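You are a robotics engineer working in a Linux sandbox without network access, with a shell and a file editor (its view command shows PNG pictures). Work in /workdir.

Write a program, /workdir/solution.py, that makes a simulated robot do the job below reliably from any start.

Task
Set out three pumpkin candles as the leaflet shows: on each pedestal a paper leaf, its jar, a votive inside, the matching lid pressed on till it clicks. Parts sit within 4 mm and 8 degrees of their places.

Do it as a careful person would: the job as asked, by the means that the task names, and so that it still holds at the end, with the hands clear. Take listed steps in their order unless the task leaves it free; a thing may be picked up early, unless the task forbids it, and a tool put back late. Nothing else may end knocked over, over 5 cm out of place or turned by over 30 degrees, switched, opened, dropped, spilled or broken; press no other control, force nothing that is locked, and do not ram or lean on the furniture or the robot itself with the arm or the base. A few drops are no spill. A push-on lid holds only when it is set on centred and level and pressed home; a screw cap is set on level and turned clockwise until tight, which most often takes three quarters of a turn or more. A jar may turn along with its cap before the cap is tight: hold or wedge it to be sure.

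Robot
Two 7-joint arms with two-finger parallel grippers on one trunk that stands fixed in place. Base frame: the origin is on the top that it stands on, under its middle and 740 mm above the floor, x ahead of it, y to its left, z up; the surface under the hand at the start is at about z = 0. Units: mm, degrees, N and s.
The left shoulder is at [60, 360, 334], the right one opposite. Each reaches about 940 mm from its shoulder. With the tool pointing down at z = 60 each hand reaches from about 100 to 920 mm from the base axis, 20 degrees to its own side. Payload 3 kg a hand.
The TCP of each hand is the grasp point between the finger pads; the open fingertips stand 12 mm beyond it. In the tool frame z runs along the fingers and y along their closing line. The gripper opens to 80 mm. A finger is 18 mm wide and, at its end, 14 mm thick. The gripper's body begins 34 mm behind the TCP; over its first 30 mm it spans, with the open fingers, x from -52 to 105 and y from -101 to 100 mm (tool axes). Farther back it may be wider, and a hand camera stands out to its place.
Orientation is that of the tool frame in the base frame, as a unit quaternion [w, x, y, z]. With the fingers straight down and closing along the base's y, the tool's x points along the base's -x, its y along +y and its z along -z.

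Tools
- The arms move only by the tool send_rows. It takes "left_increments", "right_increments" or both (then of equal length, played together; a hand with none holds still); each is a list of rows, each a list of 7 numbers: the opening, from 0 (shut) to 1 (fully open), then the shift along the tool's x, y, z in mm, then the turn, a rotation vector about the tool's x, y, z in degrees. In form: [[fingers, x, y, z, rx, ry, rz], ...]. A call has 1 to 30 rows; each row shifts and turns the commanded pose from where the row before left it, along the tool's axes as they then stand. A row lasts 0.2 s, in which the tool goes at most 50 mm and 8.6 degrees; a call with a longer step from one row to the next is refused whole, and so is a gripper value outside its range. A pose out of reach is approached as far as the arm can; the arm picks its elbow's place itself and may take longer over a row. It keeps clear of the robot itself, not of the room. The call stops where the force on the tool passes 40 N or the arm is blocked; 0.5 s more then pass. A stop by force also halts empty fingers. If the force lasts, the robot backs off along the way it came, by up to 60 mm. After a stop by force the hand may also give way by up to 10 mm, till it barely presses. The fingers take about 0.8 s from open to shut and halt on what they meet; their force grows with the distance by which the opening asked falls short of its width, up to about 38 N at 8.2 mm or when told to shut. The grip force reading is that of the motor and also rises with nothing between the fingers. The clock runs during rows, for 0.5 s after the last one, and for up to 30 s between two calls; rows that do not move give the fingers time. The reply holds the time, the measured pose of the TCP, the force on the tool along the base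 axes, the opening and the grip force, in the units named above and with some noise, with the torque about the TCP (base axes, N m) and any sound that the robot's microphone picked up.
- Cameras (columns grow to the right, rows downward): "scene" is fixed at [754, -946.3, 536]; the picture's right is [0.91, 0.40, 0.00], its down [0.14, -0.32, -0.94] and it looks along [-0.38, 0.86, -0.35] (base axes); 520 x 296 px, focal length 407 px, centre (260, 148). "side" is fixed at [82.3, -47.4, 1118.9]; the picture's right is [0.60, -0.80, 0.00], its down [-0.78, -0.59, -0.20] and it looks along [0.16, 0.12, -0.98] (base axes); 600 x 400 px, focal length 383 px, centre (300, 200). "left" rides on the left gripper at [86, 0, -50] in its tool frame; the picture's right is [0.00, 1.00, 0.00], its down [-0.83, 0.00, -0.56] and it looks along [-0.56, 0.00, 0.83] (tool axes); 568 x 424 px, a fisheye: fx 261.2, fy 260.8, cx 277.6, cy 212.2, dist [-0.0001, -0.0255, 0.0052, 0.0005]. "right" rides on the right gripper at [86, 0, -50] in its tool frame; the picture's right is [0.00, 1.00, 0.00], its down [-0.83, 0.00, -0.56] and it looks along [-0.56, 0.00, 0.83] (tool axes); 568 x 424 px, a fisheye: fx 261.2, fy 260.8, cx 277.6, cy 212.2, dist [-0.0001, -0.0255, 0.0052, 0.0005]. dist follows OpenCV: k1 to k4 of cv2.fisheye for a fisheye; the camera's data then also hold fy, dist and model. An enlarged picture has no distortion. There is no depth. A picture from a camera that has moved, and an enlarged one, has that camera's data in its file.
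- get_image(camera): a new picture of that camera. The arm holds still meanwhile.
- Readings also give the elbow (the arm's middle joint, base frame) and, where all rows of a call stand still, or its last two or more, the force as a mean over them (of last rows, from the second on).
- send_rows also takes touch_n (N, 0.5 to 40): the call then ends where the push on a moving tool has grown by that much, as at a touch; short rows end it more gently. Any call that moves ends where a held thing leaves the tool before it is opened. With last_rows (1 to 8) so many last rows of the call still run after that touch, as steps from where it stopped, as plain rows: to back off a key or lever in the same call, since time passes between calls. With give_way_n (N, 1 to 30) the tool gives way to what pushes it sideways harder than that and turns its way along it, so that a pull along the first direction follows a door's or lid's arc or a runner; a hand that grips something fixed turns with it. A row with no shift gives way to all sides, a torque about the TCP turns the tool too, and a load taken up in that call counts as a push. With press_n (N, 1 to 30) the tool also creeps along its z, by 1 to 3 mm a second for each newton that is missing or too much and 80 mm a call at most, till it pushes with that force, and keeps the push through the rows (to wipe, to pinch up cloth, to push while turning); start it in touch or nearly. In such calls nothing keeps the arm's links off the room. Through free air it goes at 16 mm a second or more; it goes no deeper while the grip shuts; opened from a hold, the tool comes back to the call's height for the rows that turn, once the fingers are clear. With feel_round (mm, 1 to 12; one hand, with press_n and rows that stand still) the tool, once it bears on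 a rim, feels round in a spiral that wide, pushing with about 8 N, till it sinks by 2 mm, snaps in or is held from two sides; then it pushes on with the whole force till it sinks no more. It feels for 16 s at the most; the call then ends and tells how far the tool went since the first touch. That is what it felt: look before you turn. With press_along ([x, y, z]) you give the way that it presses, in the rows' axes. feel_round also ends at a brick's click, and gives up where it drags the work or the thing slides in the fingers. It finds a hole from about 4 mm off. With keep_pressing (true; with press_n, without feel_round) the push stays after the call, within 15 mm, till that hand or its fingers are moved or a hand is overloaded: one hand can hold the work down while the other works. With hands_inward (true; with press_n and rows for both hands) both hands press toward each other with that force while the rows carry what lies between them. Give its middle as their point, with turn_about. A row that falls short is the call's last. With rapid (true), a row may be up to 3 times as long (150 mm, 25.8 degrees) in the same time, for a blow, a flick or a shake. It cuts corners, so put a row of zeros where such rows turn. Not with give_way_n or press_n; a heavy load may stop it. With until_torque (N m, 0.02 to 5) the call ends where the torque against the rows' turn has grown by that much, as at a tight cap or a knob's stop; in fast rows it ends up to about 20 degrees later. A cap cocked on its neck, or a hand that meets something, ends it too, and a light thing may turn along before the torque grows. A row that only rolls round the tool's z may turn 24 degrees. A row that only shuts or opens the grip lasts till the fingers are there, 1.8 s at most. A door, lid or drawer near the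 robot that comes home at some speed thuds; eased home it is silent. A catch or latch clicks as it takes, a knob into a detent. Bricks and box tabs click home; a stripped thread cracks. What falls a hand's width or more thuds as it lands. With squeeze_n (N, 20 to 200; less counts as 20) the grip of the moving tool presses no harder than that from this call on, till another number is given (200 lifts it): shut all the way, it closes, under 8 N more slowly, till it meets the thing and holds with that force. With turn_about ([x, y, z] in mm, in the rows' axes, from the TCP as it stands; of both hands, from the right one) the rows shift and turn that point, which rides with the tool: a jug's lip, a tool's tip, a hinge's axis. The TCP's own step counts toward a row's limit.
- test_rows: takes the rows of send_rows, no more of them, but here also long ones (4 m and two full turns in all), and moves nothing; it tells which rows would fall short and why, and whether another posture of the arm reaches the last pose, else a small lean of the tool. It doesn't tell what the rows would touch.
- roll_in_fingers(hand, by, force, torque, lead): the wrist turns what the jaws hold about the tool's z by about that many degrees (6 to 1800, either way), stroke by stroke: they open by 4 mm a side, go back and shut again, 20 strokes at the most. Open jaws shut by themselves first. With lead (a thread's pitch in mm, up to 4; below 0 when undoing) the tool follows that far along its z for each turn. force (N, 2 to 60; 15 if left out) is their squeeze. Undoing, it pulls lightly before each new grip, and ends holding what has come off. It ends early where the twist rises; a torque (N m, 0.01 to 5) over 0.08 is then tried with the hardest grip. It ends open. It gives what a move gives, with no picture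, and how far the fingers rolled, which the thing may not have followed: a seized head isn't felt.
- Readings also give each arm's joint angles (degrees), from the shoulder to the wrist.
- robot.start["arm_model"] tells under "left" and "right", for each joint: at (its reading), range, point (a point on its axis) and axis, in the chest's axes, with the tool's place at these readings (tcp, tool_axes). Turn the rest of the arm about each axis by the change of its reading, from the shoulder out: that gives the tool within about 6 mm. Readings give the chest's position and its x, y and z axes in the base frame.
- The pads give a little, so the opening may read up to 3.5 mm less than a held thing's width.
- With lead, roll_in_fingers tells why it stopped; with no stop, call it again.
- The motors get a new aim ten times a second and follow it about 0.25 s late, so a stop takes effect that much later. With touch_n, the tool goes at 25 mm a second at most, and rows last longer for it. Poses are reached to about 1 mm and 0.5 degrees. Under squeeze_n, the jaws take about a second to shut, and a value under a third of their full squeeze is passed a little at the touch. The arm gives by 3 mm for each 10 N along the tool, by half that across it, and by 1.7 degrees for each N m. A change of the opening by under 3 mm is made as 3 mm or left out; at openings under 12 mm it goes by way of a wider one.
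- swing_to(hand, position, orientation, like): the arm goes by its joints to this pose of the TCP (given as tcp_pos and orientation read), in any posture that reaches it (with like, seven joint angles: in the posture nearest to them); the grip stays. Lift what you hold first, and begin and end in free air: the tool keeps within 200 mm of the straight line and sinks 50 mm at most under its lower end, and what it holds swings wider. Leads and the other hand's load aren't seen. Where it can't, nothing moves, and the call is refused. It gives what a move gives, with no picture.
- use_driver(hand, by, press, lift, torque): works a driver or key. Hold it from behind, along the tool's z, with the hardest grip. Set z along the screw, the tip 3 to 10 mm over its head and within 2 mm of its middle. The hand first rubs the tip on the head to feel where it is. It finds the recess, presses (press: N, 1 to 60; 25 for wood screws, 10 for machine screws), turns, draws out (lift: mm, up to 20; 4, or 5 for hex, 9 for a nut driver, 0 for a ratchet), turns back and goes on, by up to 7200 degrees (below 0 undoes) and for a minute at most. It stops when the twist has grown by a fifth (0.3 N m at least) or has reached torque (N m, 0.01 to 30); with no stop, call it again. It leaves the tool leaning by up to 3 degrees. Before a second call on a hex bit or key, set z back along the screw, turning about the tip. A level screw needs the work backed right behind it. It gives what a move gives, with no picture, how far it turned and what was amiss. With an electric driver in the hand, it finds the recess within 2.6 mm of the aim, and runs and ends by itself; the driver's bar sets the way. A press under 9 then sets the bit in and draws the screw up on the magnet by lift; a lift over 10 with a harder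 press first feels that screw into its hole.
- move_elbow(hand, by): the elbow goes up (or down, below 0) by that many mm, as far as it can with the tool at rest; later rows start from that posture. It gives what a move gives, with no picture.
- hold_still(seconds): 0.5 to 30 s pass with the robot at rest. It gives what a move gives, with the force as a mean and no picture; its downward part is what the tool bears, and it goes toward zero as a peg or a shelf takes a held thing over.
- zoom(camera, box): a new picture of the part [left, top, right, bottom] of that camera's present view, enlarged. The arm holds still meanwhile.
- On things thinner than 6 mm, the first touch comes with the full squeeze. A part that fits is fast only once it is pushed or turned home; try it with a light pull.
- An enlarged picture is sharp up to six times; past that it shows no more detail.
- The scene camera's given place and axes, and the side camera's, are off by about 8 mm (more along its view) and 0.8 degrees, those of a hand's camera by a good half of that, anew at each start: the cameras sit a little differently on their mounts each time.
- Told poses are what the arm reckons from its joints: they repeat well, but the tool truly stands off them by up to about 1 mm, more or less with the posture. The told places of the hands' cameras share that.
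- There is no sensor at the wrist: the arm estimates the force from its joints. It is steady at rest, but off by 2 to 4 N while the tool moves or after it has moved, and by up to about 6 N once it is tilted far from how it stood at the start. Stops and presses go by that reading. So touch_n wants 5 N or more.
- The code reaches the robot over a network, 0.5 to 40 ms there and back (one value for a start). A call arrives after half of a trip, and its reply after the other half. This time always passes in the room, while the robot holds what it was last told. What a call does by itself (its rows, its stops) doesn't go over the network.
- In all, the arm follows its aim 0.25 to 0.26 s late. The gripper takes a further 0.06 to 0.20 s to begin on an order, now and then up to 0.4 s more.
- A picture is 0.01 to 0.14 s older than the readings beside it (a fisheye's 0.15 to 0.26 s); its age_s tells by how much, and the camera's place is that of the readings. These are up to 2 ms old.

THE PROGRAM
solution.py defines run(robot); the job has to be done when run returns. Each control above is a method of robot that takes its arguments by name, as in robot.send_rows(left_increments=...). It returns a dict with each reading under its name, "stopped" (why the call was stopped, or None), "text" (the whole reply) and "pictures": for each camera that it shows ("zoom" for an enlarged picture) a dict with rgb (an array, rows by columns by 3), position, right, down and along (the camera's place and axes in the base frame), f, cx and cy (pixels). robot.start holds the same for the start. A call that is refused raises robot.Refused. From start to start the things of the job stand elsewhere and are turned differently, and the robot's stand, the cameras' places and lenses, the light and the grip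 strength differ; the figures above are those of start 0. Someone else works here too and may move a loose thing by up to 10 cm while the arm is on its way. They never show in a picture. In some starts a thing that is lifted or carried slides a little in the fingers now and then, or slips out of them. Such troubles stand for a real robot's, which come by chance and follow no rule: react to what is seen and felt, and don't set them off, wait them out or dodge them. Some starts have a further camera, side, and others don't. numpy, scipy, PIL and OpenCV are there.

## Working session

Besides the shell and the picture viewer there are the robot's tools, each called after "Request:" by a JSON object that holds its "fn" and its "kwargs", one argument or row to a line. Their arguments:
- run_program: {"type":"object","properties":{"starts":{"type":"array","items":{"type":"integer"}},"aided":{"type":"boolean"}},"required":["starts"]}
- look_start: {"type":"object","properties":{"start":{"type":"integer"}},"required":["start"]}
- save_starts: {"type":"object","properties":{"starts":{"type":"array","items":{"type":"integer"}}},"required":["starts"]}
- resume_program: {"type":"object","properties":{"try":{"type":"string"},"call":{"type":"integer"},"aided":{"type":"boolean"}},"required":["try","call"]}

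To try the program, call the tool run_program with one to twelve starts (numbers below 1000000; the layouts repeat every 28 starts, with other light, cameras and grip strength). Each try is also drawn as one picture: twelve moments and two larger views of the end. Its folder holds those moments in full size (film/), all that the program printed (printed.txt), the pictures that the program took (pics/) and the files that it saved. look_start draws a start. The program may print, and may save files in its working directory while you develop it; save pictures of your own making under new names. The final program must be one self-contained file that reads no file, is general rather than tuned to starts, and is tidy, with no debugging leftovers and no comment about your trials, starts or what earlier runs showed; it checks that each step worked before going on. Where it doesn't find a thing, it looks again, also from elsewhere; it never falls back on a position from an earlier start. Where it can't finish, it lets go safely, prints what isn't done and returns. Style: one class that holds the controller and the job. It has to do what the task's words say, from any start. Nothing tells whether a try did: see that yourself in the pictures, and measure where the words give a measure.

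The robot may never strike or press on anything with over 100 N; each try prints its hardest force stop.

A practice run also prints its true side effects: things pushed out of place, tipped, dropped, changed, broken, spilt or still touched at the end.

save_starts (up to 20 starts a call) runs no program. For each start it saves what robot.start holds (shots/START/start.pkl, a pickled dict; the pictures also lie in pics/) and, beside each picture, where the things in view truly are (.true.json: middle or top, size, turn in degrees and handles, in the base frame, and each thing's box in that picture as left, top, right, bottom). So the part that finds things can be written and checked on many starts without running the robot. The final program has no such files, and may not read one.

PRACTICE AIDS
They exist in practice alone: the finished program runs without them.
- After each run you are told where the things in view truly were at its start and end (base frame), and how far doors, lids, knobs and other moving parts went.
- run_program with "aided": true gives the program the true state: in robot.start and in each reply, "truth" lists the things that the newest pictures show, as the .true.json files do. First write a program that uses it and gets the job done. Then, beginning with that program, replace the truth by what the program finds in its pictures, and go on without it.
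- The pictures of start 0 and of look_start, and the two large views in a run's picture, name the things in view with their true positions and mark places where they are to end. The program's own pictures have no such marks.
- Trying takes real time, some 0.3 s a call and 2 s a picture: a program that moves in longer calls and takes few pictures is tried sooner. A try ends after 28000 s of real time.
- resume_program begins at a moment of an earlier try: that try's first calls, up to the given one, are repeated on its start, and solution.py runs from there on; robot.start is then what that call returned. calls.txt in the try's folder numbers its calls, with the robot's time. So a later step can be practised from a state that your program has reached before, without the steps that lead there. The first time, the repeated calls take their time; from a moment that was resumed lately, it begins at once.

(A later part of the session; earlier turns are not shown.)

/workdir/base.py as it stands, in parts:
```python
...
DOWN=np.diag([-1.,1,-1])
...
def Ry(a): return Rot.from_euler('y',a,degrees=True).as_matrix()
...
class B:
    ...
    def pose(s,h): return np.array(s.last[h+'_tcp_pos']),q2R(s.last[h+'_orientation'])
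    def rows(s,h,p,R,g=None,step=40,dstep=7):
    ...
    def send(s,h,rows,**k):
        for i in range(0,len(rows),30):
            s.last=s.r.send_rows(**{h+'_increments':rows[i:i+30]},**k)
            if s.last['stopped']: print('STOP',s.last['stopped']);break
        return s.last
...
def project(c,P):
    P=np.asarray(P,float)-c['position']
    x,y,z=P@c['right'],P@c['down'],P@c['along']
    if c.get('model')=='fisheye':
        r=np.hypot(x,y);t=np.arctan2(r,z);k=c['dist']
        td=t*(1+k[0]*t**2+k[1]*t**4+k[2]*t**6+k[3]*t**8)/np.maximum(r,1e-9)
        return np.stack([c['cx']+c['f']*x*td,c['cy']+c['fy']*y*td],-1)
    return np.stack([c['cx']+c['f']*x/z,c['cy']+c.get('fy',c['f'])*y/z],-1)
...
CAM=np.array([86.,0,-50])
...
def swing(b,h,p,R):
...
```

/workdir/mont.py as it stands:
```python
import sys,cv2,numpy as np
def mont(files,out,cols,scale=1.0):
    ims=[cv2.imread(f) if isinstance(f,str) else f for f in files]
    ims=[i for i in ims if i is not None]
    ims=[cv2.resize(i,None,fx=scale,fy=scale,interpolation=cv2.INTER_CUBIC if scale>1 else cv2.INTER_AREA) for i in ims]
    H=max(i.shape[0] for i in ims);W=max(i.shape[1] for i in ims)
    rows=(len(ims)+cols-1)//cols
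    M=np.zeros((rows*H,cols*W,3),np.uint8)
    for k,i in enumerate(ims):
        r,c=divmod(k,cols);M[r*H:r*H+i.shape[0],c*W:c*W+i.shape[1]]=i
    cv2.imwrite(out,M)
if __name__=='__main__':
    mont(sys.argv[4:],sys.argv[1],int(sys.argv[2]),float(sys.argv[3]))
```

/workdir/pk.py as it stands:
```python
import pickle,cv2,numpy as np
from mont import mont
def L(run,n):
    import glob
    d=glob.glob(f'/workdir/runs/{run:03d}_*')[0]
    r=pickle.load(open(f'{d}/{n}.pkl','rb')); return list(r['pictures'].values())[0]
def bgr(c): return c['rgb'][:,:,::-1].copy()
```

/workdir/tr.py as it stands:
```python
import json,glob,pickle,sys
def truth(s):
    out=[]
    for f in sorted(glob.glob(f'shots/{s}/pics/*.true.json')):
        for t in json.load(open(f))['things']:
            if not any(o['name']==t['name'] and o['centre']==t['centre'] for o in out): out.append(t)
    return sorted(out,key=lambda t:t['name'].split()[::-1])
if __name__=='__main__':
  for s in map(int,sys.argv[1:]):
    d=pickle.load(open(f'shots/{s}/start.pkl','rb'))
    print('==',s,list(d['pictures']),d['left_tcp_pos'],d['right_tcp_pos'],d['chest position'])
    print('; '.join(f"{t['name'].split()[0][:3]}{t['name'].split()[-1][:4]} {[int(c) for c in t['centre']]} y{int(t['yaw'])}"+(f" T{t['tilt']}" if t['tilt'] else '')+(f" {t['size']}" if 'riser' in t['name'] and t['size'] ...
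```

```bash
cd /workdir && python tr.py $(seq 0 27) && cat shots/0/pics/000_side.true.json | head -c 2500; python -c "
import pickle
d=pickle.load(open('shots/0/start.pkl','rb'));print(d.keys());print(d['arm_model'])"; cat m_riser.py
```

```text
== 0 ['scene', 'right', 'left', 'side'] [607.4, 320.0, 277.7] [542.7, -158.3, 319.6] [0.0, -0.0, 334.1]
votcand [123, 124, 19] y7; votcand [156, -117, 19] y-82; votcand [296, -121, 19] y30; blujar [526, -145, 24] y133; orajar [431, 440, 24] y61; whijar [160, 246, 24] y56; greleaf [210, 399, 14] y-90; redleaf [457, 587, 25] y130 T14; oraleaf [89, 584, 23] y135 T9; canleaf [660, 176, 133] y-94; blulid [628, -141, 25] y16; oralid [473, -10, 25] y5; whilid [491, 211, 25] y132; grerise [307, 115, 38] y-82
== 1 ['scene', 'right', 'left', 'side'] [608.4, 110.1, 346.0] [459.6, -310.8, 303.5] [0.0, 0.1, 334.0]
votcand [380, -149, 19] y-17; votcand [334, -244, 19] y-124; votcand [163, -28, 19] y150; blujar [148, 222, 24] y-103; orajar [485, 193, 24] y49; whijar [192, 102, 24] y104; greleaf [441, 550, 14] y156; redleaf [662, 466, 25] y-126 T10; oraleaf [227, 406, 14] y-8; canleaf [674, 136, 133] y-93; blulid [463, -2, 25] y159; oralid [499, -95, 25] y86; whilid [652, -217, 25] y86; grerise [345, 130, 38] y-90
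== 2 ['scene', 'right', 'left', 'side'] [626.5, 210.7, 339.6] [500.6, -344.3, 298.6] [0.0, 0.0, 333.8]
votcand [113, -4, 19] y142; votcand [299, -81, 19] y-73; votcand [434, -257, 19] y-125; blujar [481, 179, 24] y172; orajar [93, 211, 24] y13; whijar [223, 429, 24] y-88; greleaf [444, 521, 30] y-106; redleaf [596, 542, 23] y-9 T10; oraleaf [321, 642, 22] y-79 T10; canleaf [663, 213, 133] y-88; blulid [377, -120, 25] y44; oralid [243, -198, 25] y-51; whilid [510, -146, 25] y-160; grerise [338, 177, 38] y-91
== 3 ['scene', 'right', 'left', 'side'] [547.6, 218.4, 336.2] [614.0, -197.2, 331.3] [0.0, 0.1, 333.9]
votcand [146, -63, 19] y23; votcand [249, 245, 19] y144; votcand [297, -167, 19] y-78; blujar [134, 16, 24] y176; orajar [135, 220, 24] y-59; whijar [280, -68, 24] y-98; greleaf [467, 472, 30] y-93; redleaf [649, 500, 27] y16 T13; oraleaf [292, 486, 28] y-111 T16; canleaf [671, 103, 133] y-93; blulid [512, -173, 25] y173; oralid [345, -293, 25] y165; whilid [410, -77, 25] y-83; learest [471, 477, 8] y-95; grerise [389, 186, 38] y81
== 4 ['scene', 'right', 'left', 'side'] [547.9, 82.3, 348.8] [469.9, -363.1, 325.7] [0.1, 0.2, 334.1]
votcand [332, -124, 19] y-72; votcand [144, -40, 19] y28; votcand [241, -271, 19] y112; blujar [172, 196, 24] y-48; orajar [202, 88, 24] y112; whijar [194, 316, 29] y-70 T86; greleaf [350, 482, 26] y-105 T11; redleaf [521, 489, 23] y-81 T9; oraleaf [113, 518, 24] y-63 T14; canleaf [641, 156, 133] y-101; blulid [454, 37, 25] y-39; oralid [586, -223, 25] y161; whilid [409, -205, 25] y-34; grerise [335, 156, 38] y-88
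== 5 ['scene', 'right', 'left', 'side'] [665.4, 143.4, 298.2] [479.9, -289.0, 283.8] [0.0, 0.0, 334.0]
votcand [409, -136, 19] y2; votcand [291, 23, 19] y153; votcand [373, -215, 19] y-145; blujar [263, 181, 24] y-118; orajar [166, 174, 24] y-24; whijar [237, 307, 24] y-51; greleaf [298, 496, 30] y-91; redleaf [476, 525, 25] y99 T13; oraleaf [145, 562, 30] y-83; canleaf [675, 201, 133] y-87; blulid [102, -20, 25] y-32; oralid [587, -170, 25] y-153; whilid [285, -186, 25] y-36; grerise [434, 125, 38] y-82
== 6 ['scene', 'right', 'left', 'side'] [554.9, -73.5, 334.9] [426.5, -482.8, 257.3] [-0.1, 0.1, 333.9]
votcand [195, -292, 19] y72; votcand [466, -313, 19] y-45; votcand [461, -230, 19] y128; blujar [179, -191, 24] y-32; orajar [189, -64, 24] y10; whijar [464, 12, 24] y-105; greleaf [335, 267, 22] y-9 T10; redleaf [521, 223, 24] y14 T10; oraleaf [126, 128, 22] y106 T11; canleaf [647, -125, 133] y-89; blulid [362, -396, 25] y-144; oralid [258, -385, 25] y128; whilid [460, -133, 25] y116; grerise [326, -119, 38] y-86
== 7 ['scene', 'right', 'left', 'side'] [525.2, -28.2, 337.8] [367.0, -531.4, 346.9] [-0.0, 0.0, 334.1]
votcand [213, -292, 19] y-137; votcand [268, -513, 19] y27; votcand [491, -317, 19] y135; blujar [89, -136, 24] y103; orajar [191, -17, 24] y-7; whijar [490, -62, 24] y-88; greleaf [320, 190, 26] y5 T16; redleaf [479, 331, 22] y105 T10; oraleaf [158, 140, 14] y-125; canleaf [673, -166, 133] y-94; blulid [215, -388, 25] y52; oralid [376, -413, 25] y-20; whilid [455, -182, 25] y-3; learest [382, 238, 8] y-83; grerise [348, -133, 38] y-92
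== 8 ['scene', 'right', 'left', 'side'] [598.1, 38.4, 270.5] [506.7, -441.1, 257.1] [0.1, -0.1, 334.1]
votcand [325, -147, 19] y-139; votcand [121, -181, 19] y-122; votcand [389, -202, 19] y97; blujar [193, 34, 24] y93; orajar [158, 168, 24] y-135; whijar [494, 199, 24] y-46; greleaf [361, 482, 30] y-83; redleaf [513, 569, 22] y-37 T10; oraleaf [224, 443, 28] y-57 T14; canleaf [667, 159, 133] y-91; blulid [533, -272, 25] y-126; oralid [227, -136, 25] y88; whilid [595, -140, 25] y-26; grerise [320, 94, 38] y-90
== 9 ['scene', 'right', 'left', 'side'] [523.7, 280.4, 344.8] [518.0, -120.2, 342.0] [0.1, 0.2, 333.9]
votcand [452, -228, 19] y103; votcand [419, 56, 19] y-47; votcand [409, 198, 19] y16; blujar [272, -188, 24] y-171; orajar [44, 196, 24] y-41; whijar [267, 446, 24] y37; greleaf [318, 693, 14] y-65; redleaf [536, 613, 23] y111 T11; oraleaf [157, 690, 24] y94 T9; canleaf [597, 218, 133] y-96; blulid [396, -99, 25] y-164; oralid [291, -68, 25] y149; whilid [37, 100, 25] y-129; grerise [297, 199, 38] y-94
== 10 ['scene', 'right', 'left', 'side'] [542.1, -49.9, 295.6] [694.3, -360.4, 295.6] [-0.1, -0.0, 334.0]
votcand [172, -168, 19] y-25; votcand [530, -390, 19] y130; votcand [450, -551, 19] y19; blujar [145, -69, 24] y-135; orajar [101, 21, 24] y-179; whijar [192, -345, 24] y-109; greleaf [250, 193, 30] y-84; redleaf [383, 204, 30] y-82; oraleaf [57, 200, 25] y-120 T12; canleaf [679, -110, 133] y-91; blulid [333, -557, 25] y-106; oralid [350, -423, 25] y55; whilid [131, -480, 25] y-164; grerise [323, -106, 38] y-89
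== 11 ['scene', 'right', 'left', 'side'] [571.5, 353.5, 269.1] [513.3, -191.9, 335.6] [-0.2, 0.1, 334.0]
votcand [237, 179, 19] y-62; votcand [119, 86, 19] y129; votcand [217, 24, 19] y-105; blujar [486, -70, 24] y-99; orajar [508, 235, 24] y169; whijar [274, -210, 24] y-79; greleaf [461, 358, 28] y82 T14; redleaf [481, 98, 14] y7; oraleaf [309, 472, 23] y-144 T13; canleaf [672, 66, 133] y-92; blulid [475, -166, 25] y13; oralid [368, -263, 25] y-46; whilid [534, -279, 25] y25; learest [460, 394, 8] y-97; grerise [345, 80, 38] y-90
== 12 ['scene', 'right', 'left', 'side'] [609.9, 319.9, 310.3] [694.5, -360.1, 240.8] [-0.1, 0.0, 334.0]
votcand [223, -278, 19] y-153; votcand [192, 16, 19] y-92; votcand [485, 59, 19] y51; blujar [193, 437, 24] y-27; orajar [485, 194, 24] y41; whijar [158, 268, 24] y113; greleaf [418, 501, 30] y-100; redleaf [575, 451, 32] y79 T18; oraleaf [238, 585, 23] y-88 T13; canleaf [649, 108, 133] y-88; blulid [448, -222, 25] y17; oralid [469, -60, 25] y-44; whilid [302, -127, 25] y116; learest [423, 505, 8] y-102; grerise [366, 189, 38] y-91
== 13 ['scene', 'right', 'left', 'side'] [512.1, 326.3, 338.7] [559.5, -72.4, 347.6] [0.2, -0.1, 334.1]
votcand [485, 208, 19] y62; votcand [431, -46, 19] y27; votcand [470, 34, 19] y-33; blujar [173, 211, 24] y4; orajar [290, 476, 24] y2; whijar [112, -22, 24] y-95; greleaf [471, 383, 14] y95; redleaf [602, 564, 24] y-86 T12; oraleaf [243, 653, 30] y-67; canleaf [683, 236, 133] y-89; blulid [296, -30, 25] y107; oralid [301, -203, 25] y106; whilid [468, -137, 25] y-85; learest [395, 596, 8] y-104; grerise [331, 225, 38] y-91
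== 14 ['scene', 'right', 'left', 'side'] [647.8, 130.6, 304.1] [456.3, -268.3, 326.5] [-0.2, -0.0, 334.2]
votcand [400, -216, 19] y36; votcand [176, -202, 19] y56; votcand [236, 114, 19] y104; blujar [472, 0, 24] y-134; orajar [233, -78, 24] y-60; whijar [135, 10, 24] y164; greleaf [416, 426, 30] y-102; redleaf [584, 434, 27] y-135 T11; oraleaf [195, 260, 14] y-119; canleaf [667, 53, 133] y-94; blulid [390, -334, 25] y-97; oralid [389, -142, 25] y104; whilid [77, -97, 25] y178; grerise [347, 95, 38] y-91
== 15 ['scene', 'right', 'left', 'side'] [534.4, 406.9, 286.3] [534.6, -52.1, 348.5] [-0.0, 0.0, 333.9]
votcand [63, 82, 19] y-162; votcand [397, 288, 19] y93; votcand [378, -217, 19] y158; blujar [160, -185, 24] y-102; orajar [412, 405, 24] y116; whijar [48, 206, 24] y-96; greleaf [232, 595, 30] y106; redleaf [383, 609, 30] y-168; oraleaf [70, 527, 26] y148 T16; canleaf [617, 234, 133] y-85; blulid [442, -80, 25] y-76; oralid [369, 16, 25] y167; whilid [445, 158, 25] y-7; learest [234, 579, 8] y-86; grerise [241, 177, 38] y85
== 16 ['scene', 'right', 'left', 'side'] [659.6, 117.6, 341.9] [460.7, -330.7, 304.4] [0.3, -0.0, 334.2]
votcand [382, -379, 19] y108; votcand [233, 28, 19] y129; votcand [467, 151, 19] y-107; blujar [172, -147, 24] y155; orajar [129, 16, 24] y-67; whijar [209, 133, 24] y77; greleaf [405, 401, 30] y-91; redleaf [577, 459, 24] y-86 T10; oraleaf [196, 275, 14] y-105; canleaf [649, 118, 133] y-98; blulid [541, -339, 25] y-13; oralid [562, -257, 25] y18; whilid [444, -151, 25] y-90; grerise [344, 60, 38] y-90
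== 17 ['scene', 'right', 'left', 'side'] [532.4, 255.1, 327.2] [537.4, -175.9, 345.7] [-0.1, 0.1, 334.1]
votcand [396, -195, 19] y-147; votcand [473, 104, 19] y122; votcand [502, -38, 19] y169; blujar [96, 197, 24] y-157; orajar [203, 276, 24] y73; whijar [496, 217, 24] y-126; greleaf [349, 592, 30] y-96; redleaf [559, 636, 21] y13 T9; oraleaf [235, 698, 22] y93 T7; canleaf [666, 219, 133] y-88; blulid [395, -105, 25] y12; oralid [210, -130, 25] y-103; whilid [192, 25, 25] y6; grerise [351, 273, 38] y-90
== 18 ['scene', 'right', 'left', 'side'] [487.2, 186.8, 316.5] [528.9, -205.9, 264.5] [-0.1, 0.2, 333.9]
votcand [423, -126, 19] y163; votcand [195, 78, 19] y-78; votcand [267, -116, 19] y67; blujar [189, 210, 24] y71; orajar [461, 285, 24] y7; whijar [149, -17, 24] y-5; greleaf [326, 511, 30] y-103; redleaf [487, 577, 26] y162 T11; canleaf [678, 215, 133] y-89; blulid [447, 48, 25] y139; oralid [403, -245, 25] y120; whilid [183, -143, 25] y-177; grerise [319, 168, 38] y-87
== 19 ['scene', 'right', 'left', 'side'] [472.8, 299.3, 302.9] [556.8, -57.0, 331.4] [0.1, -0.0, 334.2]
votcand [416, -189, 19] y-120; votcand [415, -53, 19] y84; votcand [79, 50, 19] y-99; blujar [364, 301, 24] y113; orajar [63, 208, 24] y177; whijar [132, -129, 24] y64; greleaf [319, 584, 26] y96 T11; redleaf [517, 612, 24] y145 T12; oraleaf [106, 518, 22] y-9 T9; canleaf [556, 217, 133] y-89; blulid [179, -234, 25] y137; oralid [360, 77, 25] y40; whilid [333, -86, 25] y55; learest [329, 539, 8] y-80; grerise [217, 241, 38] y-87
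== 20 ['scene', 'right', 'left', 'side'] [540.0, 419.8, 273.3] [694.3, -360.2, 272.9] [0.1, -0.0, 334.1]
votcand [184, 54, 19] y-81; votcand [489, 184, 19] y41; votcand [474, -127, 19] y-124; blujar [462, 9, 24] y76; orajar [190, 324, 24] y-87; whijar [140, 179, 24] y21; greleaf [476, 342, 14] y-81; redleaf [543, 497, 30] y10; oraleaf [311, 596, 14] y-180; canleaf [664, 92, 133] y-88; blulid [381, -87, 25] y-174; oralid [146, -118, 25] y30; whilid [415, -208, 25] y-33; learest [427, 478, 8] y-92; grerise [341, 187, 38] y-90
== 21 ['scene', 'right', 'left', 'side'] [592.3, 80.6, 256.6] [490.0, -275.7, 290.4] [0.0, 0.1, 334.0]
votcand [286, -212, 19] y-12; votcand [240, -145, 19] y34; votcand [402, -151, 19] y171; blujar [501, 96, 24] y-152; orajar [492, 272, 24] y155; whijar [183, 256, 24] y-107; greleaf [368, 557, 14] y110; redleaf [587, 498, 27] y-166 T13; oraleaf [253, 494, 23] y-80 T9; canleaf [682, 84, 133] y-89; blulid [496, -79, 25] y-160; oralid [408, -276, 25] y-98; whilid [538, -245, 25] y-153; grerise [353, 177, 38] y-86
== 22 ['scene', 'right', 'left', 'side'] [642.3, 197.2, 262.1] [583.5, -377.1, 321.6] [0.1, -0.0, 333.9]
votcand [471, 62, 19] y88; votcand [366, -377, 19] y144; votcand [196, -146, 19] y9; blujar [110, 94, 24] y72; orajar [109, 221, 24] y-130; whijar [211, 14, 24] y-26; greleaf [362, 418, 30] y-95; redleaf [548, 463, 23] y-176 T11; oraleaf [183, 479, 25] y65 T15; canleaf [664, 107, 133] y-86; blulid [429, -286, 25] y-142; oralid [509, -53, 25] y-5; whilid [461, -185, 25] y108; learest [366, 422, 8] y-97; grerise [347, 56, 38] y-89
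== 23 ['scene', 'right', 'left', 'side'] [551.5, -96.5, 335.9] [573.0, -359.9, 240.5] [0.2, 0.1, 334.0]
votcand [503, -386, 19] y60; votcand [434, -114, 19] y-27; votcand [474, -186, 19] y136; blujar [149, -152, 24] y43; orajar [124, 13, 24] y154; whijar [462, -33, 24] y-98; greleaf [247, 306, 24] y79 T9; redleaf [488, 239, 28] y-102 T17; oraleaf [80, 192, 14] y-77; canleaf [656, -113, 133] y-94; blulid [622, -475, 25] y-2; oralid [401, -494, 25] y-176; whilid [378, -578, 25] y88; grerise [295, -217, 38] y95
== 24 ['scene', 'right', 'left', 'side'] [586.1, 304.2, 300.9] [492.6, -199.5, 317.1] [-0.1, -0.0, 334.0]
votcand [141, -62, 19] y157; votcand [446, -195, 19] y-5; votcand [133, 28, 19] y-66; blujar [438, 180, 24] y126; orajar [484, 371, 24] y-157; whijar [173, 258, 24] y-65; greleaf [310, 510, 30] y-102; redleaf [518, 559, 20] y91 T8; oraleaf [157, 621, 23] y40 T10; canleaf [651, 162, 133] y-95; blulid [445, 61, 25] y83; oralid [458, -47, 25] y-116; whilid [672, -109, 25] y167; grerise [321, 168, 38] y-92
== 25 ['scene', 'right', 'left', 'side'] [579.6, 186.9, 335.4] [480.3, -287.3, 273.9] [0.2, 0.1, 334.1]
votcand [538, -96, 19] y90; votcand [479, 9, 19] y-129; votcand [367, -326, 19] y86; blujar [485, 211, 24] y45; orajar [501, 338, 24] y-86; whijar [187, 308, 24] y-128; greleaf [410, 527, 30] y-90; redleaf [563, 531, 30] y-174; oraleaf [213, 459, 14] y-81; canleaf [666, 166, 133] y-87; blulid [324, -60, 25] y14; oralid [231, -95, 25] y-170; whilid [211, 203, 25] y-179; grerise [353, 203, 38] y-87
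== 26 ['scene', 'right', 'left', 'side'] [489.1, 341.1, 269.7] [529.8, -60.5, 359.1] [-0.0, 0.1, 334.0]
votcand [182, 7, 19] y157; votcand [443, 117, 19] y-1; votcand [459, 182, 19] y-129; blujar [455, 278, 24] y4; orajar [88, 93, 24] y126; whijar [145, -134, 24] y98; greleaf [495, 603, 14] y-40; redleaf [656, 507, 25] y72 T12; oraleaf [300, 538, 30] y0; canleaf [674, 152, 133] y-93; blulid [556, -120, 25] y80; oralid [396, -113, 25] y-174; whilid [485, -227, 25] y3; learest [461, 504, 8] y-95; grerise [313, 177, 38] y-93
== 27 ['scene', 'right', 'left', 'side'] [646.2, 183.9, 265.0] [525.8, -208.2, 358.2] [0.0, -0.0, 334.0]
votcand [223, 51, 19] y10; votcand [308, -232, 19] y34; votcand [452, -306, 19] y8; blujar [107, -69, 24] y48; orajar [161, 166, 24] y118; whijar [218, -183, 24] y154; greleaf [387, 526, 30] y-90; redleaf [575, 508, 27] y-168 T12; oraleaf [169, 477, 14] y13; canleaf [612, 164, 133] y-90; blulid [337, -130, 25] y-177; oralid [392, -25, 25] y-95; whilid [605, -119, 25] y-133; grerise [358, 218, 38] y-86
{"time_s": 0.0, "things": [{"name": "grey candle riser", "centre": [307.0, 115.0, 38.0], "size": [370.0, 110.0, 75.0], "yaw": -82.0, "tilt": 0, "foot_top_z": [0.0, 75.0], "box": [242, 140, 367, 230]}, {"name": "red maple paper leaf", "centre": [457.0, 587.0, 25.0], "size": [122.0, 109.0, 28.0], "yaw": 130.0, "tilt": 14, "foot_top_z": [-4.0, 55.0], "box": [197, 49, 233, 75]}, {"name": "white pumpkin jar", "centre": [160.0, 246.0, 24.0], "size": [59.0, 59.0, 48.0], "yaw": 56.0, "tilt": 0, "foot_top_z": [0.0, 48.0], "box": [227, 185, 249, 205]}, {"name": "votive candle", "centre": [123.0, 124.0, 19.0], "size": [37.0, 37.0, 38.0], "yaw": 7.0, "tilt": 0, "foot_top_z": [0.0, 38.0], "box": [256, 224, 270, 237]}, {"name": "orange oak paper leaf", "centre": [89.0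, 584.0, 23.0], "size": [138.0, 96.0, 28.0], "yaw": 135.0, "tilt": 9, "foot_top_z": [-4.0, 51.0]}, {"name": "blue pumpkin jar", "centre": [526.0, -145.0, 24.0], "size": [59.0, 59.0, 48.0], "yaw": 133.0, "tilt": 0, "foot_top_z": [0.0, 48.0], "box": [408, 167, 430, 188]}, {"name": "votive candle", "centre": [156.0, -117.0, 19.0], "size": [37.0, 37.0, 38.0], "yaw": -82.0, "tilt": 0, "foot_top_z": [0.0, 38.0], "box": [330, 266, 344, 279]}, {"name": "green birch paper leaf", "centre": [210.0, 399.0, 14.0], "size": [134.0, 96.0, 28.0], "yaw": -90.0, "tilt": 0, "foot_top_z": [0.0, 28.0], "box": [192, 138, 228, 168]}, {"name": "orange pumpkin jar", "centre": [431.0, 440.0, 24.0], "size": [59.0, 59.0, 48.0], "yaw": 61.0, "tilt": 0, "foot_top_z": [0.0, 48.0], "box": [235, 79, 255, 101]}, {"name": "votive candle", "centre": [296.0, -121.0, 19.0], "size": [37.0, 37.0, 38.0], "yaw": 30.0, "tilt": 0, "foot_top_z": [0.0, 38.0], "box": [360, 228, 374, 241]}, {"name": "white jar lid", "centre": [491.0, 211.0, 25.0], "size": [53.0, 53.0, 50.0], "yaw": 132.0, "tilt": 0, "foot_top_z": [0.0, 50.0], "box": [307, 112, 324, 128]}, {"name": "blue jar lid", "centre": [628.0, -141.0, 25.0], "size": [53.0, 53.0, 50.0], "yaw": 16.0, "tilt": 0, "foot_top_z": [0.0, 50.0], "box": [426, 144, 439, 161]}, {"name": "orange jar lid", "centre": [473.0, -10.0, 25.0], "size": [53.0, 53.0, 50.0], "yaw": 5.0, "tilt": 0, "foot_top_z": [0.0, 50.0], "box": [361, 158, 379, 175]}, {"name": "candle leaflet", "centre": [660.0, 176.0, 133.0], "size": [420.0, 193.0, 265.0], "yaw": -94.0, "tilt": 0, "foot_top_z": [0.0, 265.0], "box": [286, 0, 451, 150]}]}dict_keys(['stopped', 'text', 'time_s', 'left_tcp_pos', 'left_orientation', 'left_contact_force', 'left_ft_torque', 'left_gripper_width', 'left_grasp_force', 'left_joint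 angles', 'left_elbow', 'right_tcp_pos', 'right_orientation', 'right_contact_force', 'right_ft_torque', 'right_gripper_width', 'right_grasp_force', 'right_joint angles', 'right_elbow', 'chest position', 'chest axes', 'pictures', 'arm_model'])
{'left': {'at': [2.04, 3.52, 2.14, 122.56, -0.16, 53.91, 4.19], 'range': [[-164.0, 164.0], [-99.0, 99.0], [-164.0, 164.0], [6.0, 174.0], [-164.0, 164.0], [-33.0, 179.0], [-209.0, 119.0]], 'point': [[60.0, 360.0, 0.0], [60.0, 360.0, 0.0], [79.4, 359.3, 315.4], [161.5, 353.3, 310.4], [519.5, 326.7, 150.9], [519.5, 326.7, 150.9], [607.3, 320.2, 44.0]], 'axis': [[0.0, 0.0, -1.0], [0.0357, 0.9994, 0.0], [-0.0613, 0.0022, -0.9981], [0.0729, 0.9973, -0.0023], [-0.806, 0.0603, 0.5888], [0.0746, 0.9972, 0.0], [-0.0002, 0.0001, 1.0]], 'slides': [False, False, False, False, False, False, False], 'tcp': [607.3, 320.2, -56.0], 'tool_axes': [[-1.0, 0.0015, -0.0002], [0.0015, 1.0, -0.0001], [0.0002, -0.0001, -1.0]]}, 'right': {'at': [16.97, -3.36, 5.67, 124.45, 0.38, 58.9, 22.5], 'range': [[-164.0, 164.0], [-99.0, 99.0], [-164.0, 164.0], [6.0, 174.0], [-164.0, 164.0], [-33.0, 179.0], [-209.0, 119.0]], 'point': [[60.0, -360.0, 0.0], [60.0, -360.0, 0.0], [42.3, -365.4, 315.5], [118.3, -333.7, 320.3], [461.4, -191.4, 192.5], [461.4, -191.4, 192.5], [542.7, -157.8, 85.5]], 'axis': [[0.0, 0.0, 1.0], [-0.2919, 0.9564, 0.0], [-0.056, -0.0171, 0.9983], [-0.3849, 0.923, -0.0058], [0.7914, 0.3268, -0.5167], [-0.3817, 0.9243, -0.0001], [-0.0001, -0.0002, -1.0]], 'slides': [False, False, False, False, False, False, False], 'tcp': [542.7, -157.9, -14.5], 'tool_axes': [[-1.0, 0.001, 0.0001], [0.001, 1.0, -0.0002], [-0.0001, -0.0002, -1.0]]}}
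from vis import *
from pk import *
np.set_printoptions(suppress=True,linewidth=200)
V=[View(L(5,f'r{k}_{j}')) for k in range(5) for j in range(3)]
def model(x,i=0):
    X,Y,yaw=x[6:9];sp,r,h0,h1,h2,th,bl,bw,bh=x[9:]
    discs=[[(np.vstack([ring(r,h,s*sp),ring(r,h-th,s*sp)]),True)] for s,h in((0,h1),(-1,h0),(1,h2))]
    return place(discs+[[(box(-bl,bl,-bw,bw,0,bh),True)]],rv([0,0,yaw]),[X,Y,0])
def prep(x):
    for v in V:v.set(x[:6])
x=[0]*6+[307,115,-82,130,45,40,75,55,8,185,55,15]
x,q=fit(V,model,x,[5]*3+[.5]*3+[.3,.3,1]+[0]*9,(40,30,30,20),prep,True)
x,q=fit(V,model,x,[5]*3+[.5]*3+[3,3,1]+[5,5,9,1,9,3,1,1,3],(30,30,20,20,12,8,5,3,3,3),prep,True)
np.save('cal0.npy',x[:6])
mont([draw(V[i],model(x)) for i in (0,1,2,9,10,11)],'v/a.png',3,0.8)
```

View /workdir/start0/pics/000_scene.png

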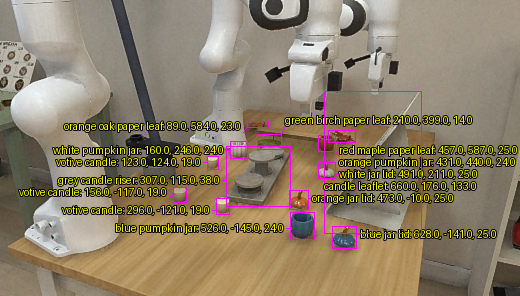

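View /workdir/start0/pics/000_side.png

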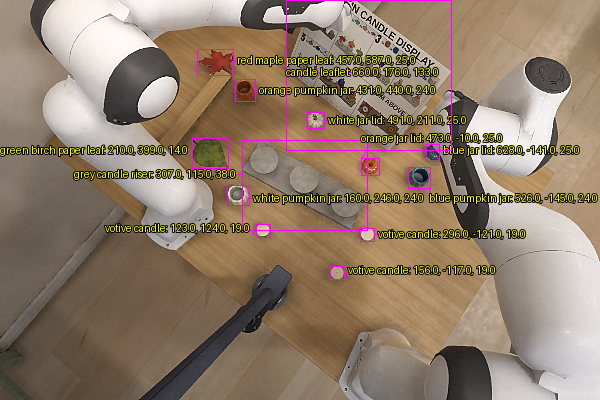

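```bash
cd /workdir && ls runs/005_start0 runs/006_start0 runs/007_start20 runs/008_start25 | tr '\n' ' '; python -c "
from pk import *
mont([bgr(L(8,n)) for n in 'leaf_a leaf_d leaf_e leaf_g jar_a jar_b jar_c jar_d vot_a vot_b vot_c vot_e lid_a lid_b lid_c lid_f'.split()],'v/a.png',4,0.62)
"
```

```text
runs/005_start0: calls.txt film film.png lf.pkl lf_0.pkl lf_1.pkl lf_2.pkl lf_a.pkl lg.pkl lg_0.pkl lg_1.pkl lg_2.pkl pics printed.txt r0.pkl r0_0.pkl r0_1.pkl r0_2.pkl r1.pkl r1_0.pkl r1_1.pkl r1_2.pkl r2.pkl r2_0.pkl r2_1.pkl r2_2.pkl r3.pkl r3_0.pkl r3_1.pkl r3_2.pkl r4.pkl r4_0.pkl r4_1.pkl r4_2.pkl sc.pkl scz.pkl solution.py  runs/006_start0: birch4.pkl calls.txt film film.png fing.pkl fing2.pkl grip0.pkl grip1.pkl grip2.pkl jar0.pkl jar1.pkl jar2.pkl jar3.pkl jar4.pkl lid1.pkl lid2.pkl lid4.pkl maple0.pkl maple1.pkl maple2.pkl maple3.pkl maple4.pkl maple5.pkl oak0.pkl oak4.pkl pics pole0.pkl pole0z.pkl pole1.pkl pole1z.pkl printed.txt shut.pkl solution.py vot1.pkl  runs/007_start20: birch0.pkl birch1.pkl birch2.pkl birch3.pkl calls.txt film film.png lid0.pkl lid1.pkl lid2.pkl lid3.pkl lid4.pkl lid5.pkl maple0.pkl maple1.pkl maple2.pkl maple3.pkl oak0.pkl oak1.pkl oak2.pkl oak4.pkl pics printed.txt riser0.pkl riser1.pkl riser2.pkl solution.py vot0.pkl vot1.pkl vot2.pkl  runs/008_start25: calls.txt film film.png jar_a.pkl jar_b.pkl jar_c.pkl jar_d.pkl leaf_a.pkl leaf_b.pkl leaf_c.pkl leaf_d.pkl leaf_e.pkl leaf_f.pkl leaf_g.pkl lid_a.pkl lid_b.pkl lid_c.pkl lid_d.pkl lid_e.pkl lid_f.pkl pics printed.txt solution.py vot_a.pkl vot_b.pkl vot_c.pkl vot_d.pkl vot_e.pkl 
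```

View /workdir/v/a.png

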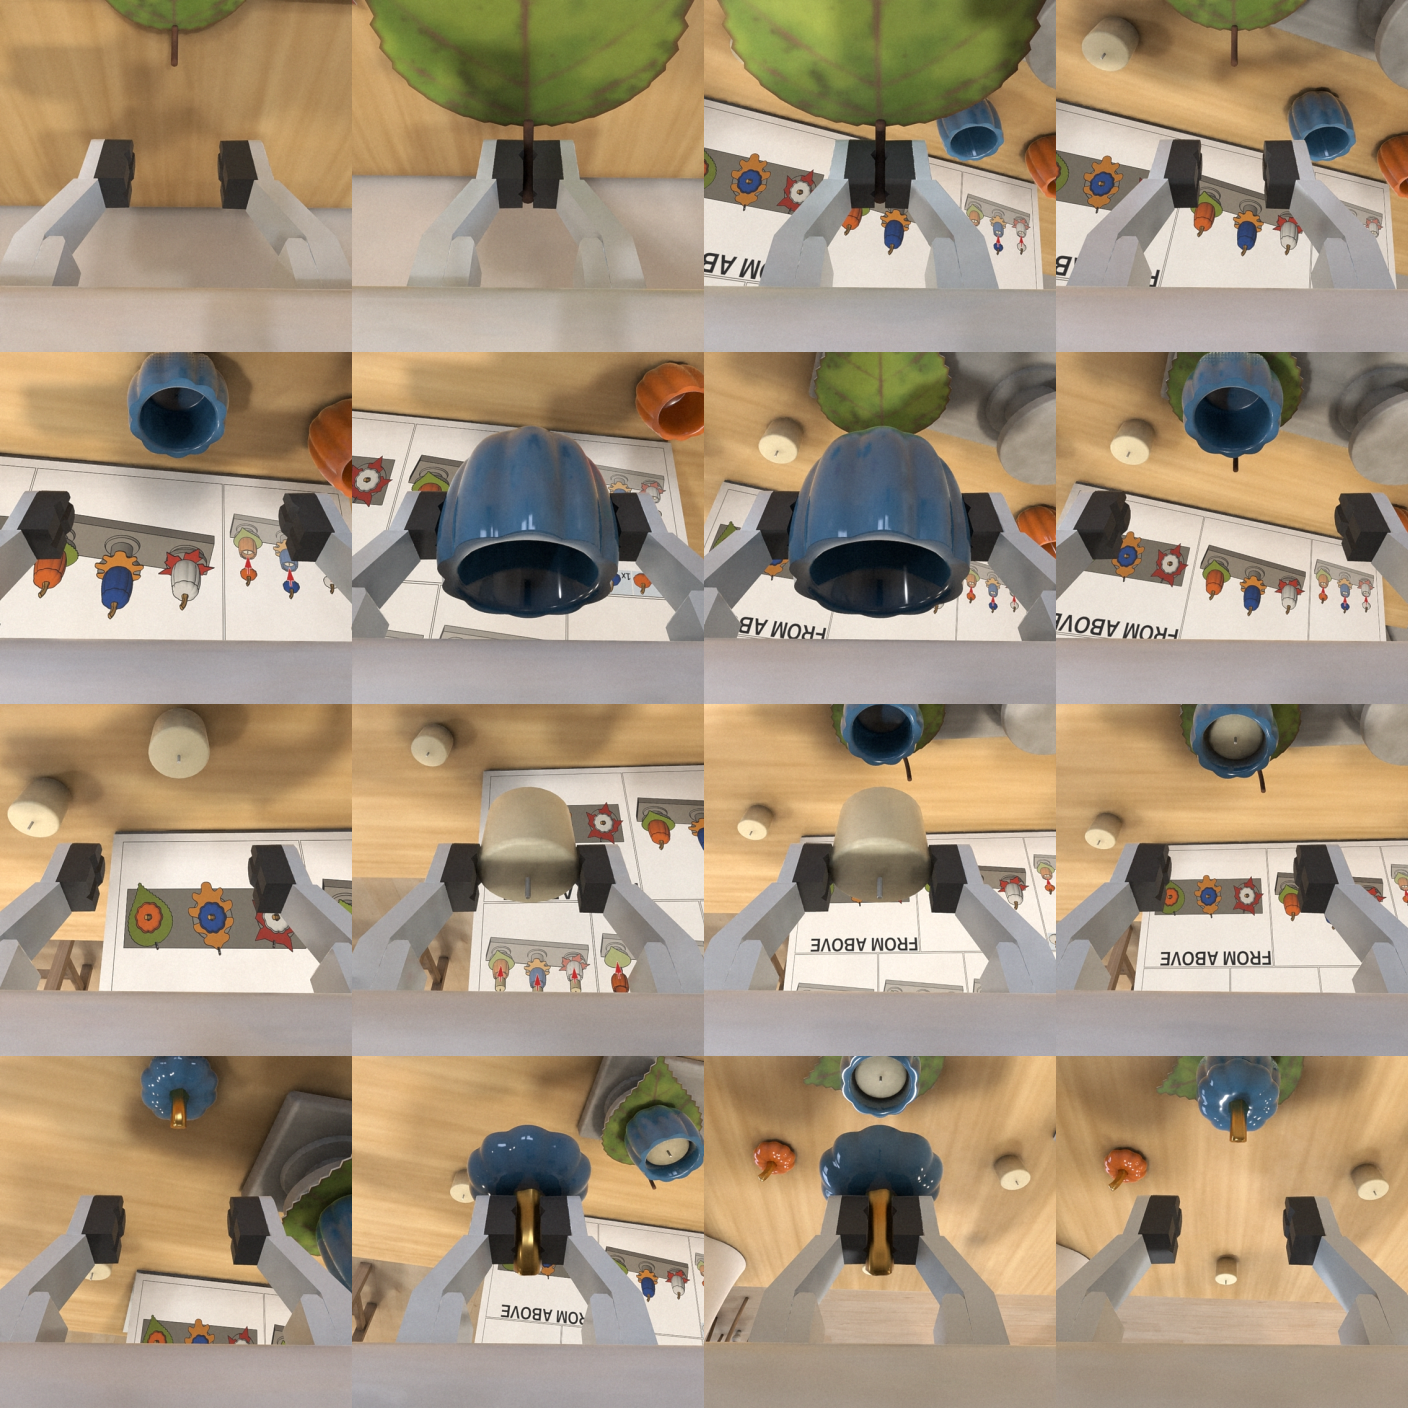

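```bash
cd /workdir && python -c "
from pk import *
mont([cv2.rotate(bgr(L(5,n)),cv2.ROTATE_180) for n in 'lf_a lf_0 lf_1 lf_2'.split()],'v/a.png',2,1.2)
mont([f'shots/{s}/pics/000_left.png' for s in range(0,28,2)]+[f'shots/{s}/pics/000_right.png' for s in (1,3)],'v/b.png',4,0.7)
"; cat shots/0/pics/000_left.json
```

```text
{"position": [522.2, 320.1, 328.0], "right": [0.0031, 1.0, 0.0005], "down": [0.8268, -0.0029, 0.5625], "along": [0.5625, -0.0012, -0.8268], "f": 261.2, "cx": 277.6, "cy": 212.2, "fy": 260.8, "dist": [-0.0001, -0.0255, 0.0052, 0.0005], "model": "fisheye", "age_s": 0.195}
```

View /workdir/v/a.png

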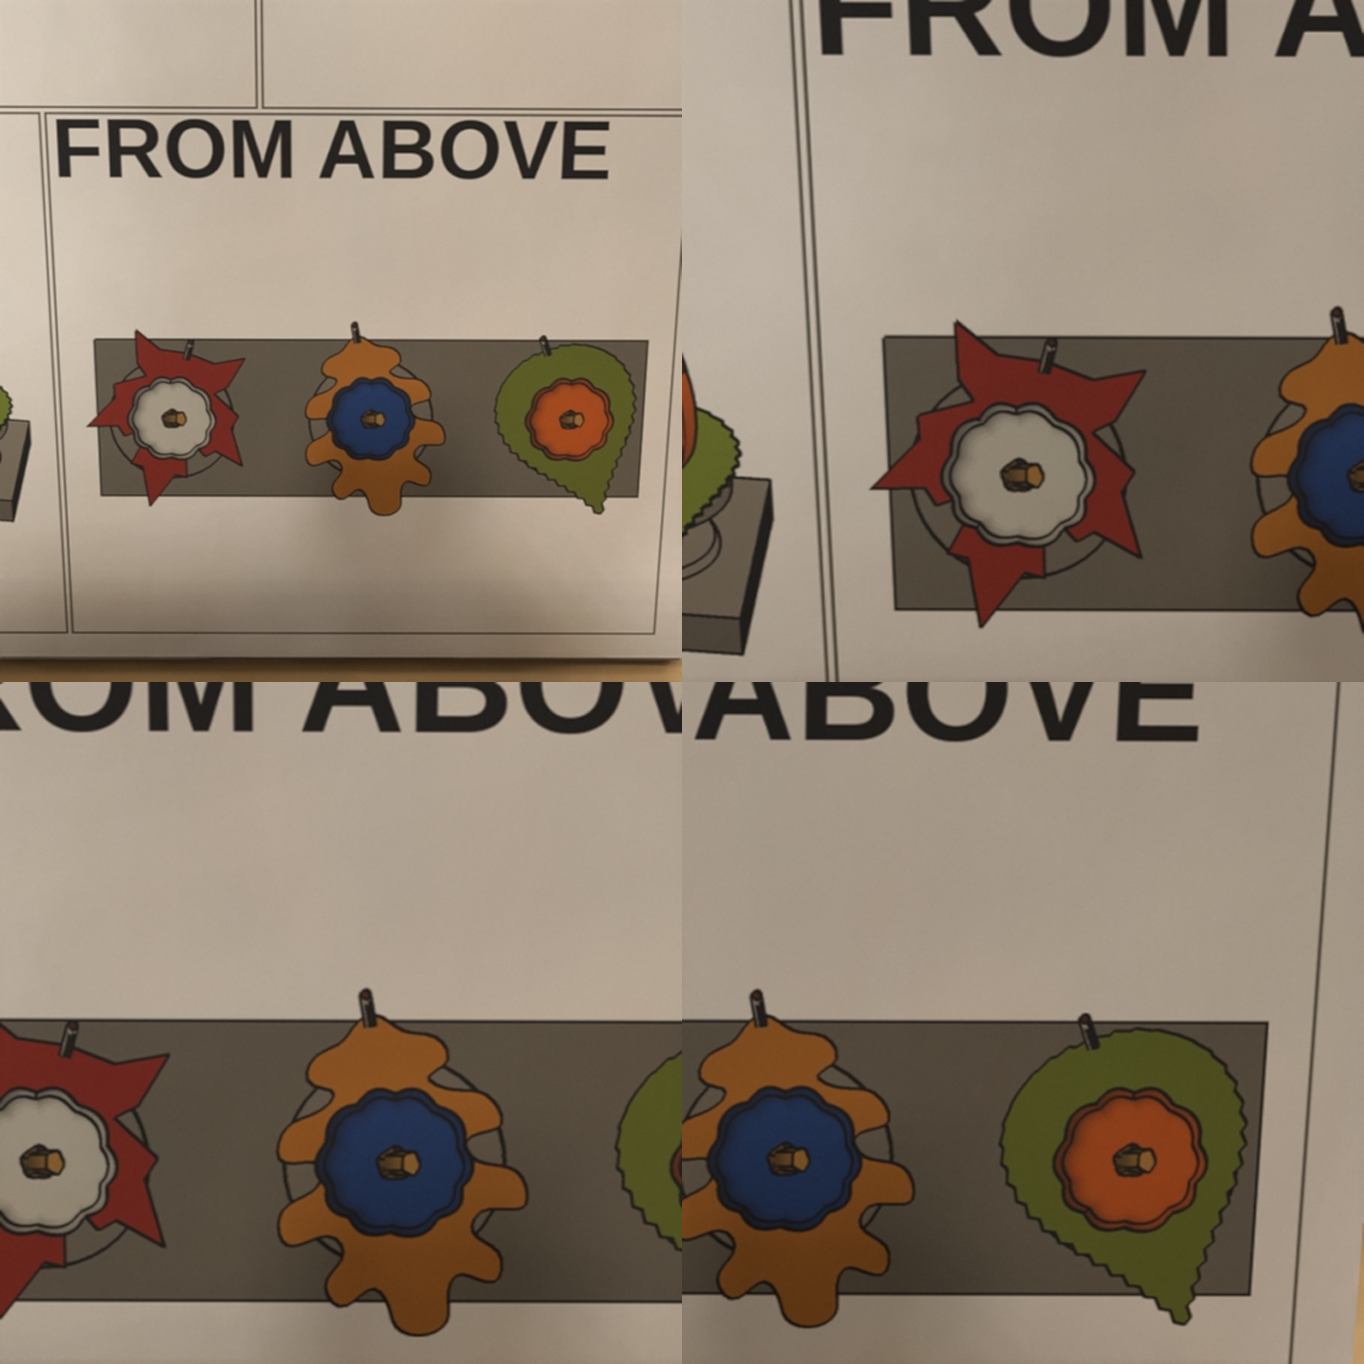

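View /workdir/v/b.png

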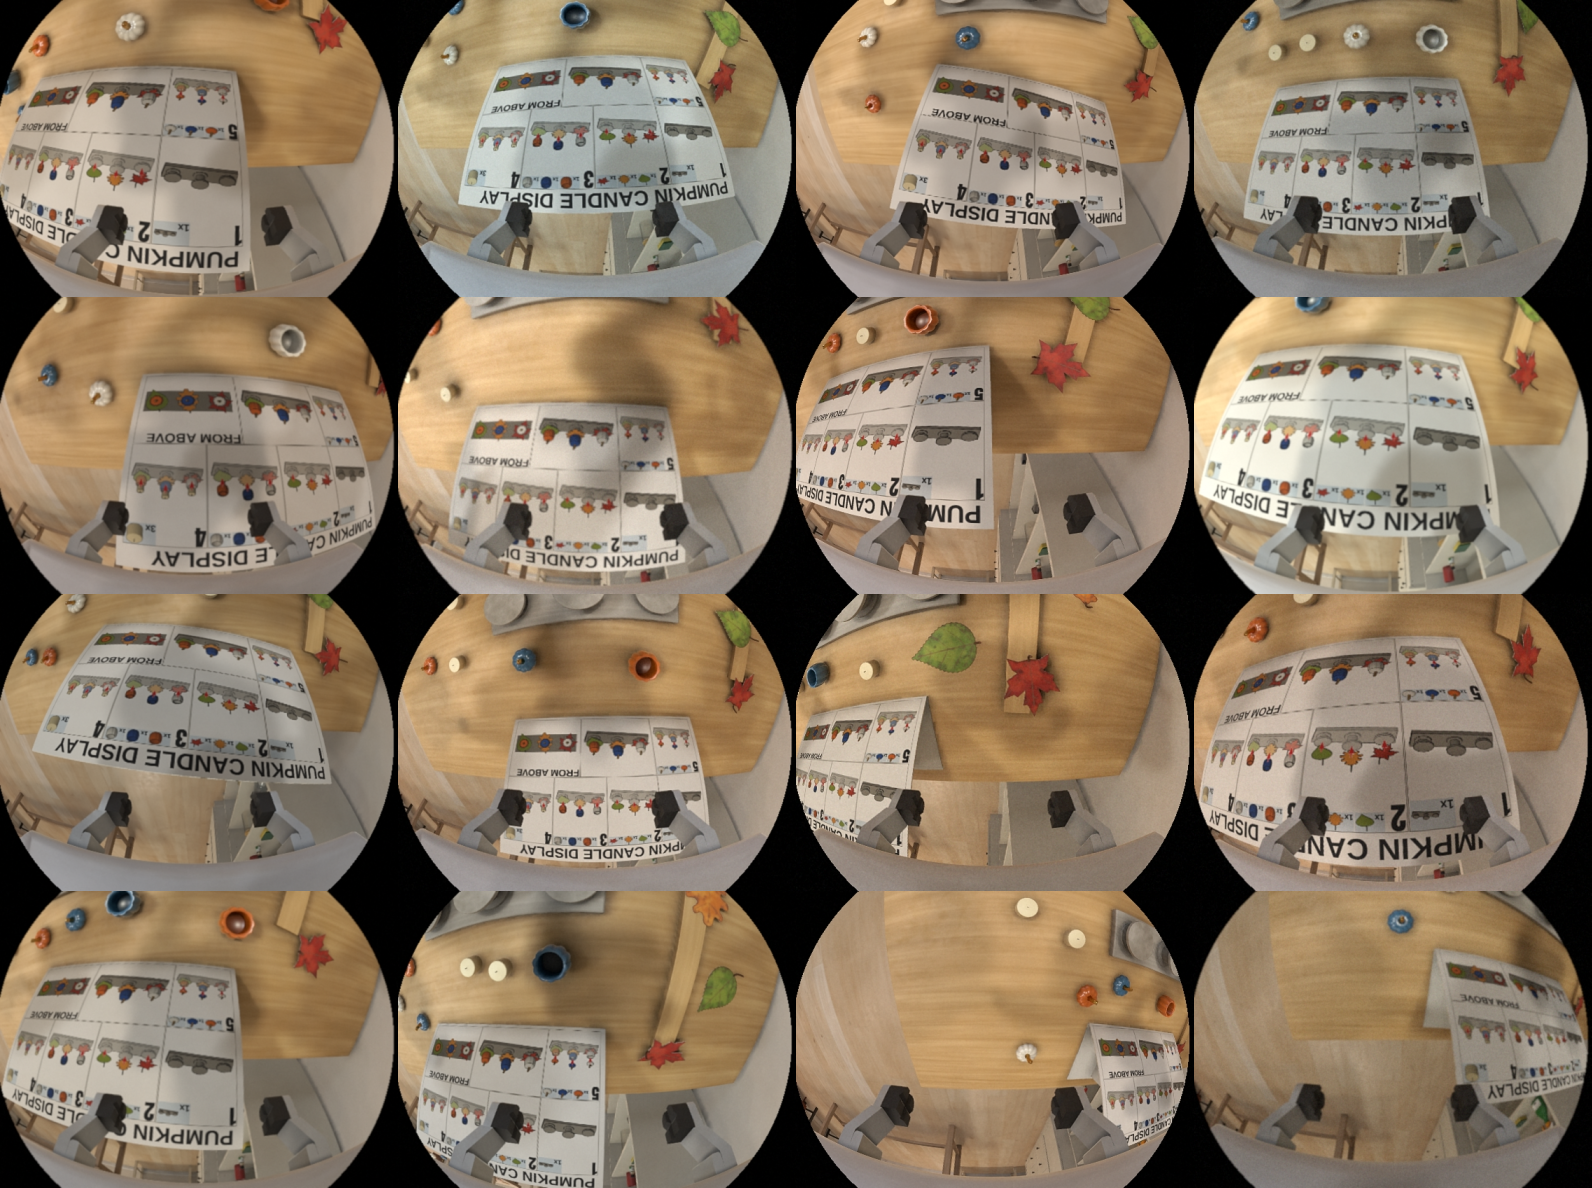

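```bash
cd /workdir && cat > solution.py <<'EOF'
import sys; sys.path.insert(0,'/workdir')
from base import *
def run(robot):
    b=B(robot);out={'start':{k:v for k,v in robot.start.items() if k!='pictures'}}
    T=list(robot.start['truth'])
    def add(r):
        for t in r.get('truth',[]):
            if not any(o['name']==t['name'] and np.linalg.norm(np.subtract(o['centre'],t['centre']))<5 for o in T):T.append(t)
    for h in('left','right'):
        p,R=b.pose(h);b.send(h,b.rows(h,[p[0],p[1],420],R))
    for h,y in(('left',300),('right',-300)):
        R=Ry(80-55.9)@DOWN;swing(b,h,np.array([380,y,600])-R@CAM,R)
    out['state']=robot.hold_still(seconds=.5);cams={}
    for h in('left','right'):
        r=robot.get_image(camera=h);add(r);out[h]=cams[h]=r['pictures'][h]
    rng=np.random.default_rng(0);out['zooms']=[]
    def zoom(h,p,rad,t):
        c=cams[h];u=project(c,p);w=max(47,rad/np.linalg.norm(p-c['position'])*c['f'])
        u=np.clip(u,w,[568-w,424-w])
        r=robot.zoom(camera=h,box=[float(x) for x in(u[0]-w,u[1]-w,u[0]+w,u[1]+w)]);out['zooms'].append((h,t,p,r['pictures']['zoom']))
    for t in T:
        p=np.array(t['centre'])
        if 'riser' in t['name']:
            for h in cams:zoom(h,p,240,t)
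        elif 'leaflet' in t['name'] or 'rest' in t['name']:continue
        else:zoom('left' if p[1]>0 else 'right',p+[*rng.normal(size=2)*7,0],90,t)
    out['truth']=T
    pickle.dump(out,open('survey.pkl','wb'))
EOF
```

```text
(no output)
```

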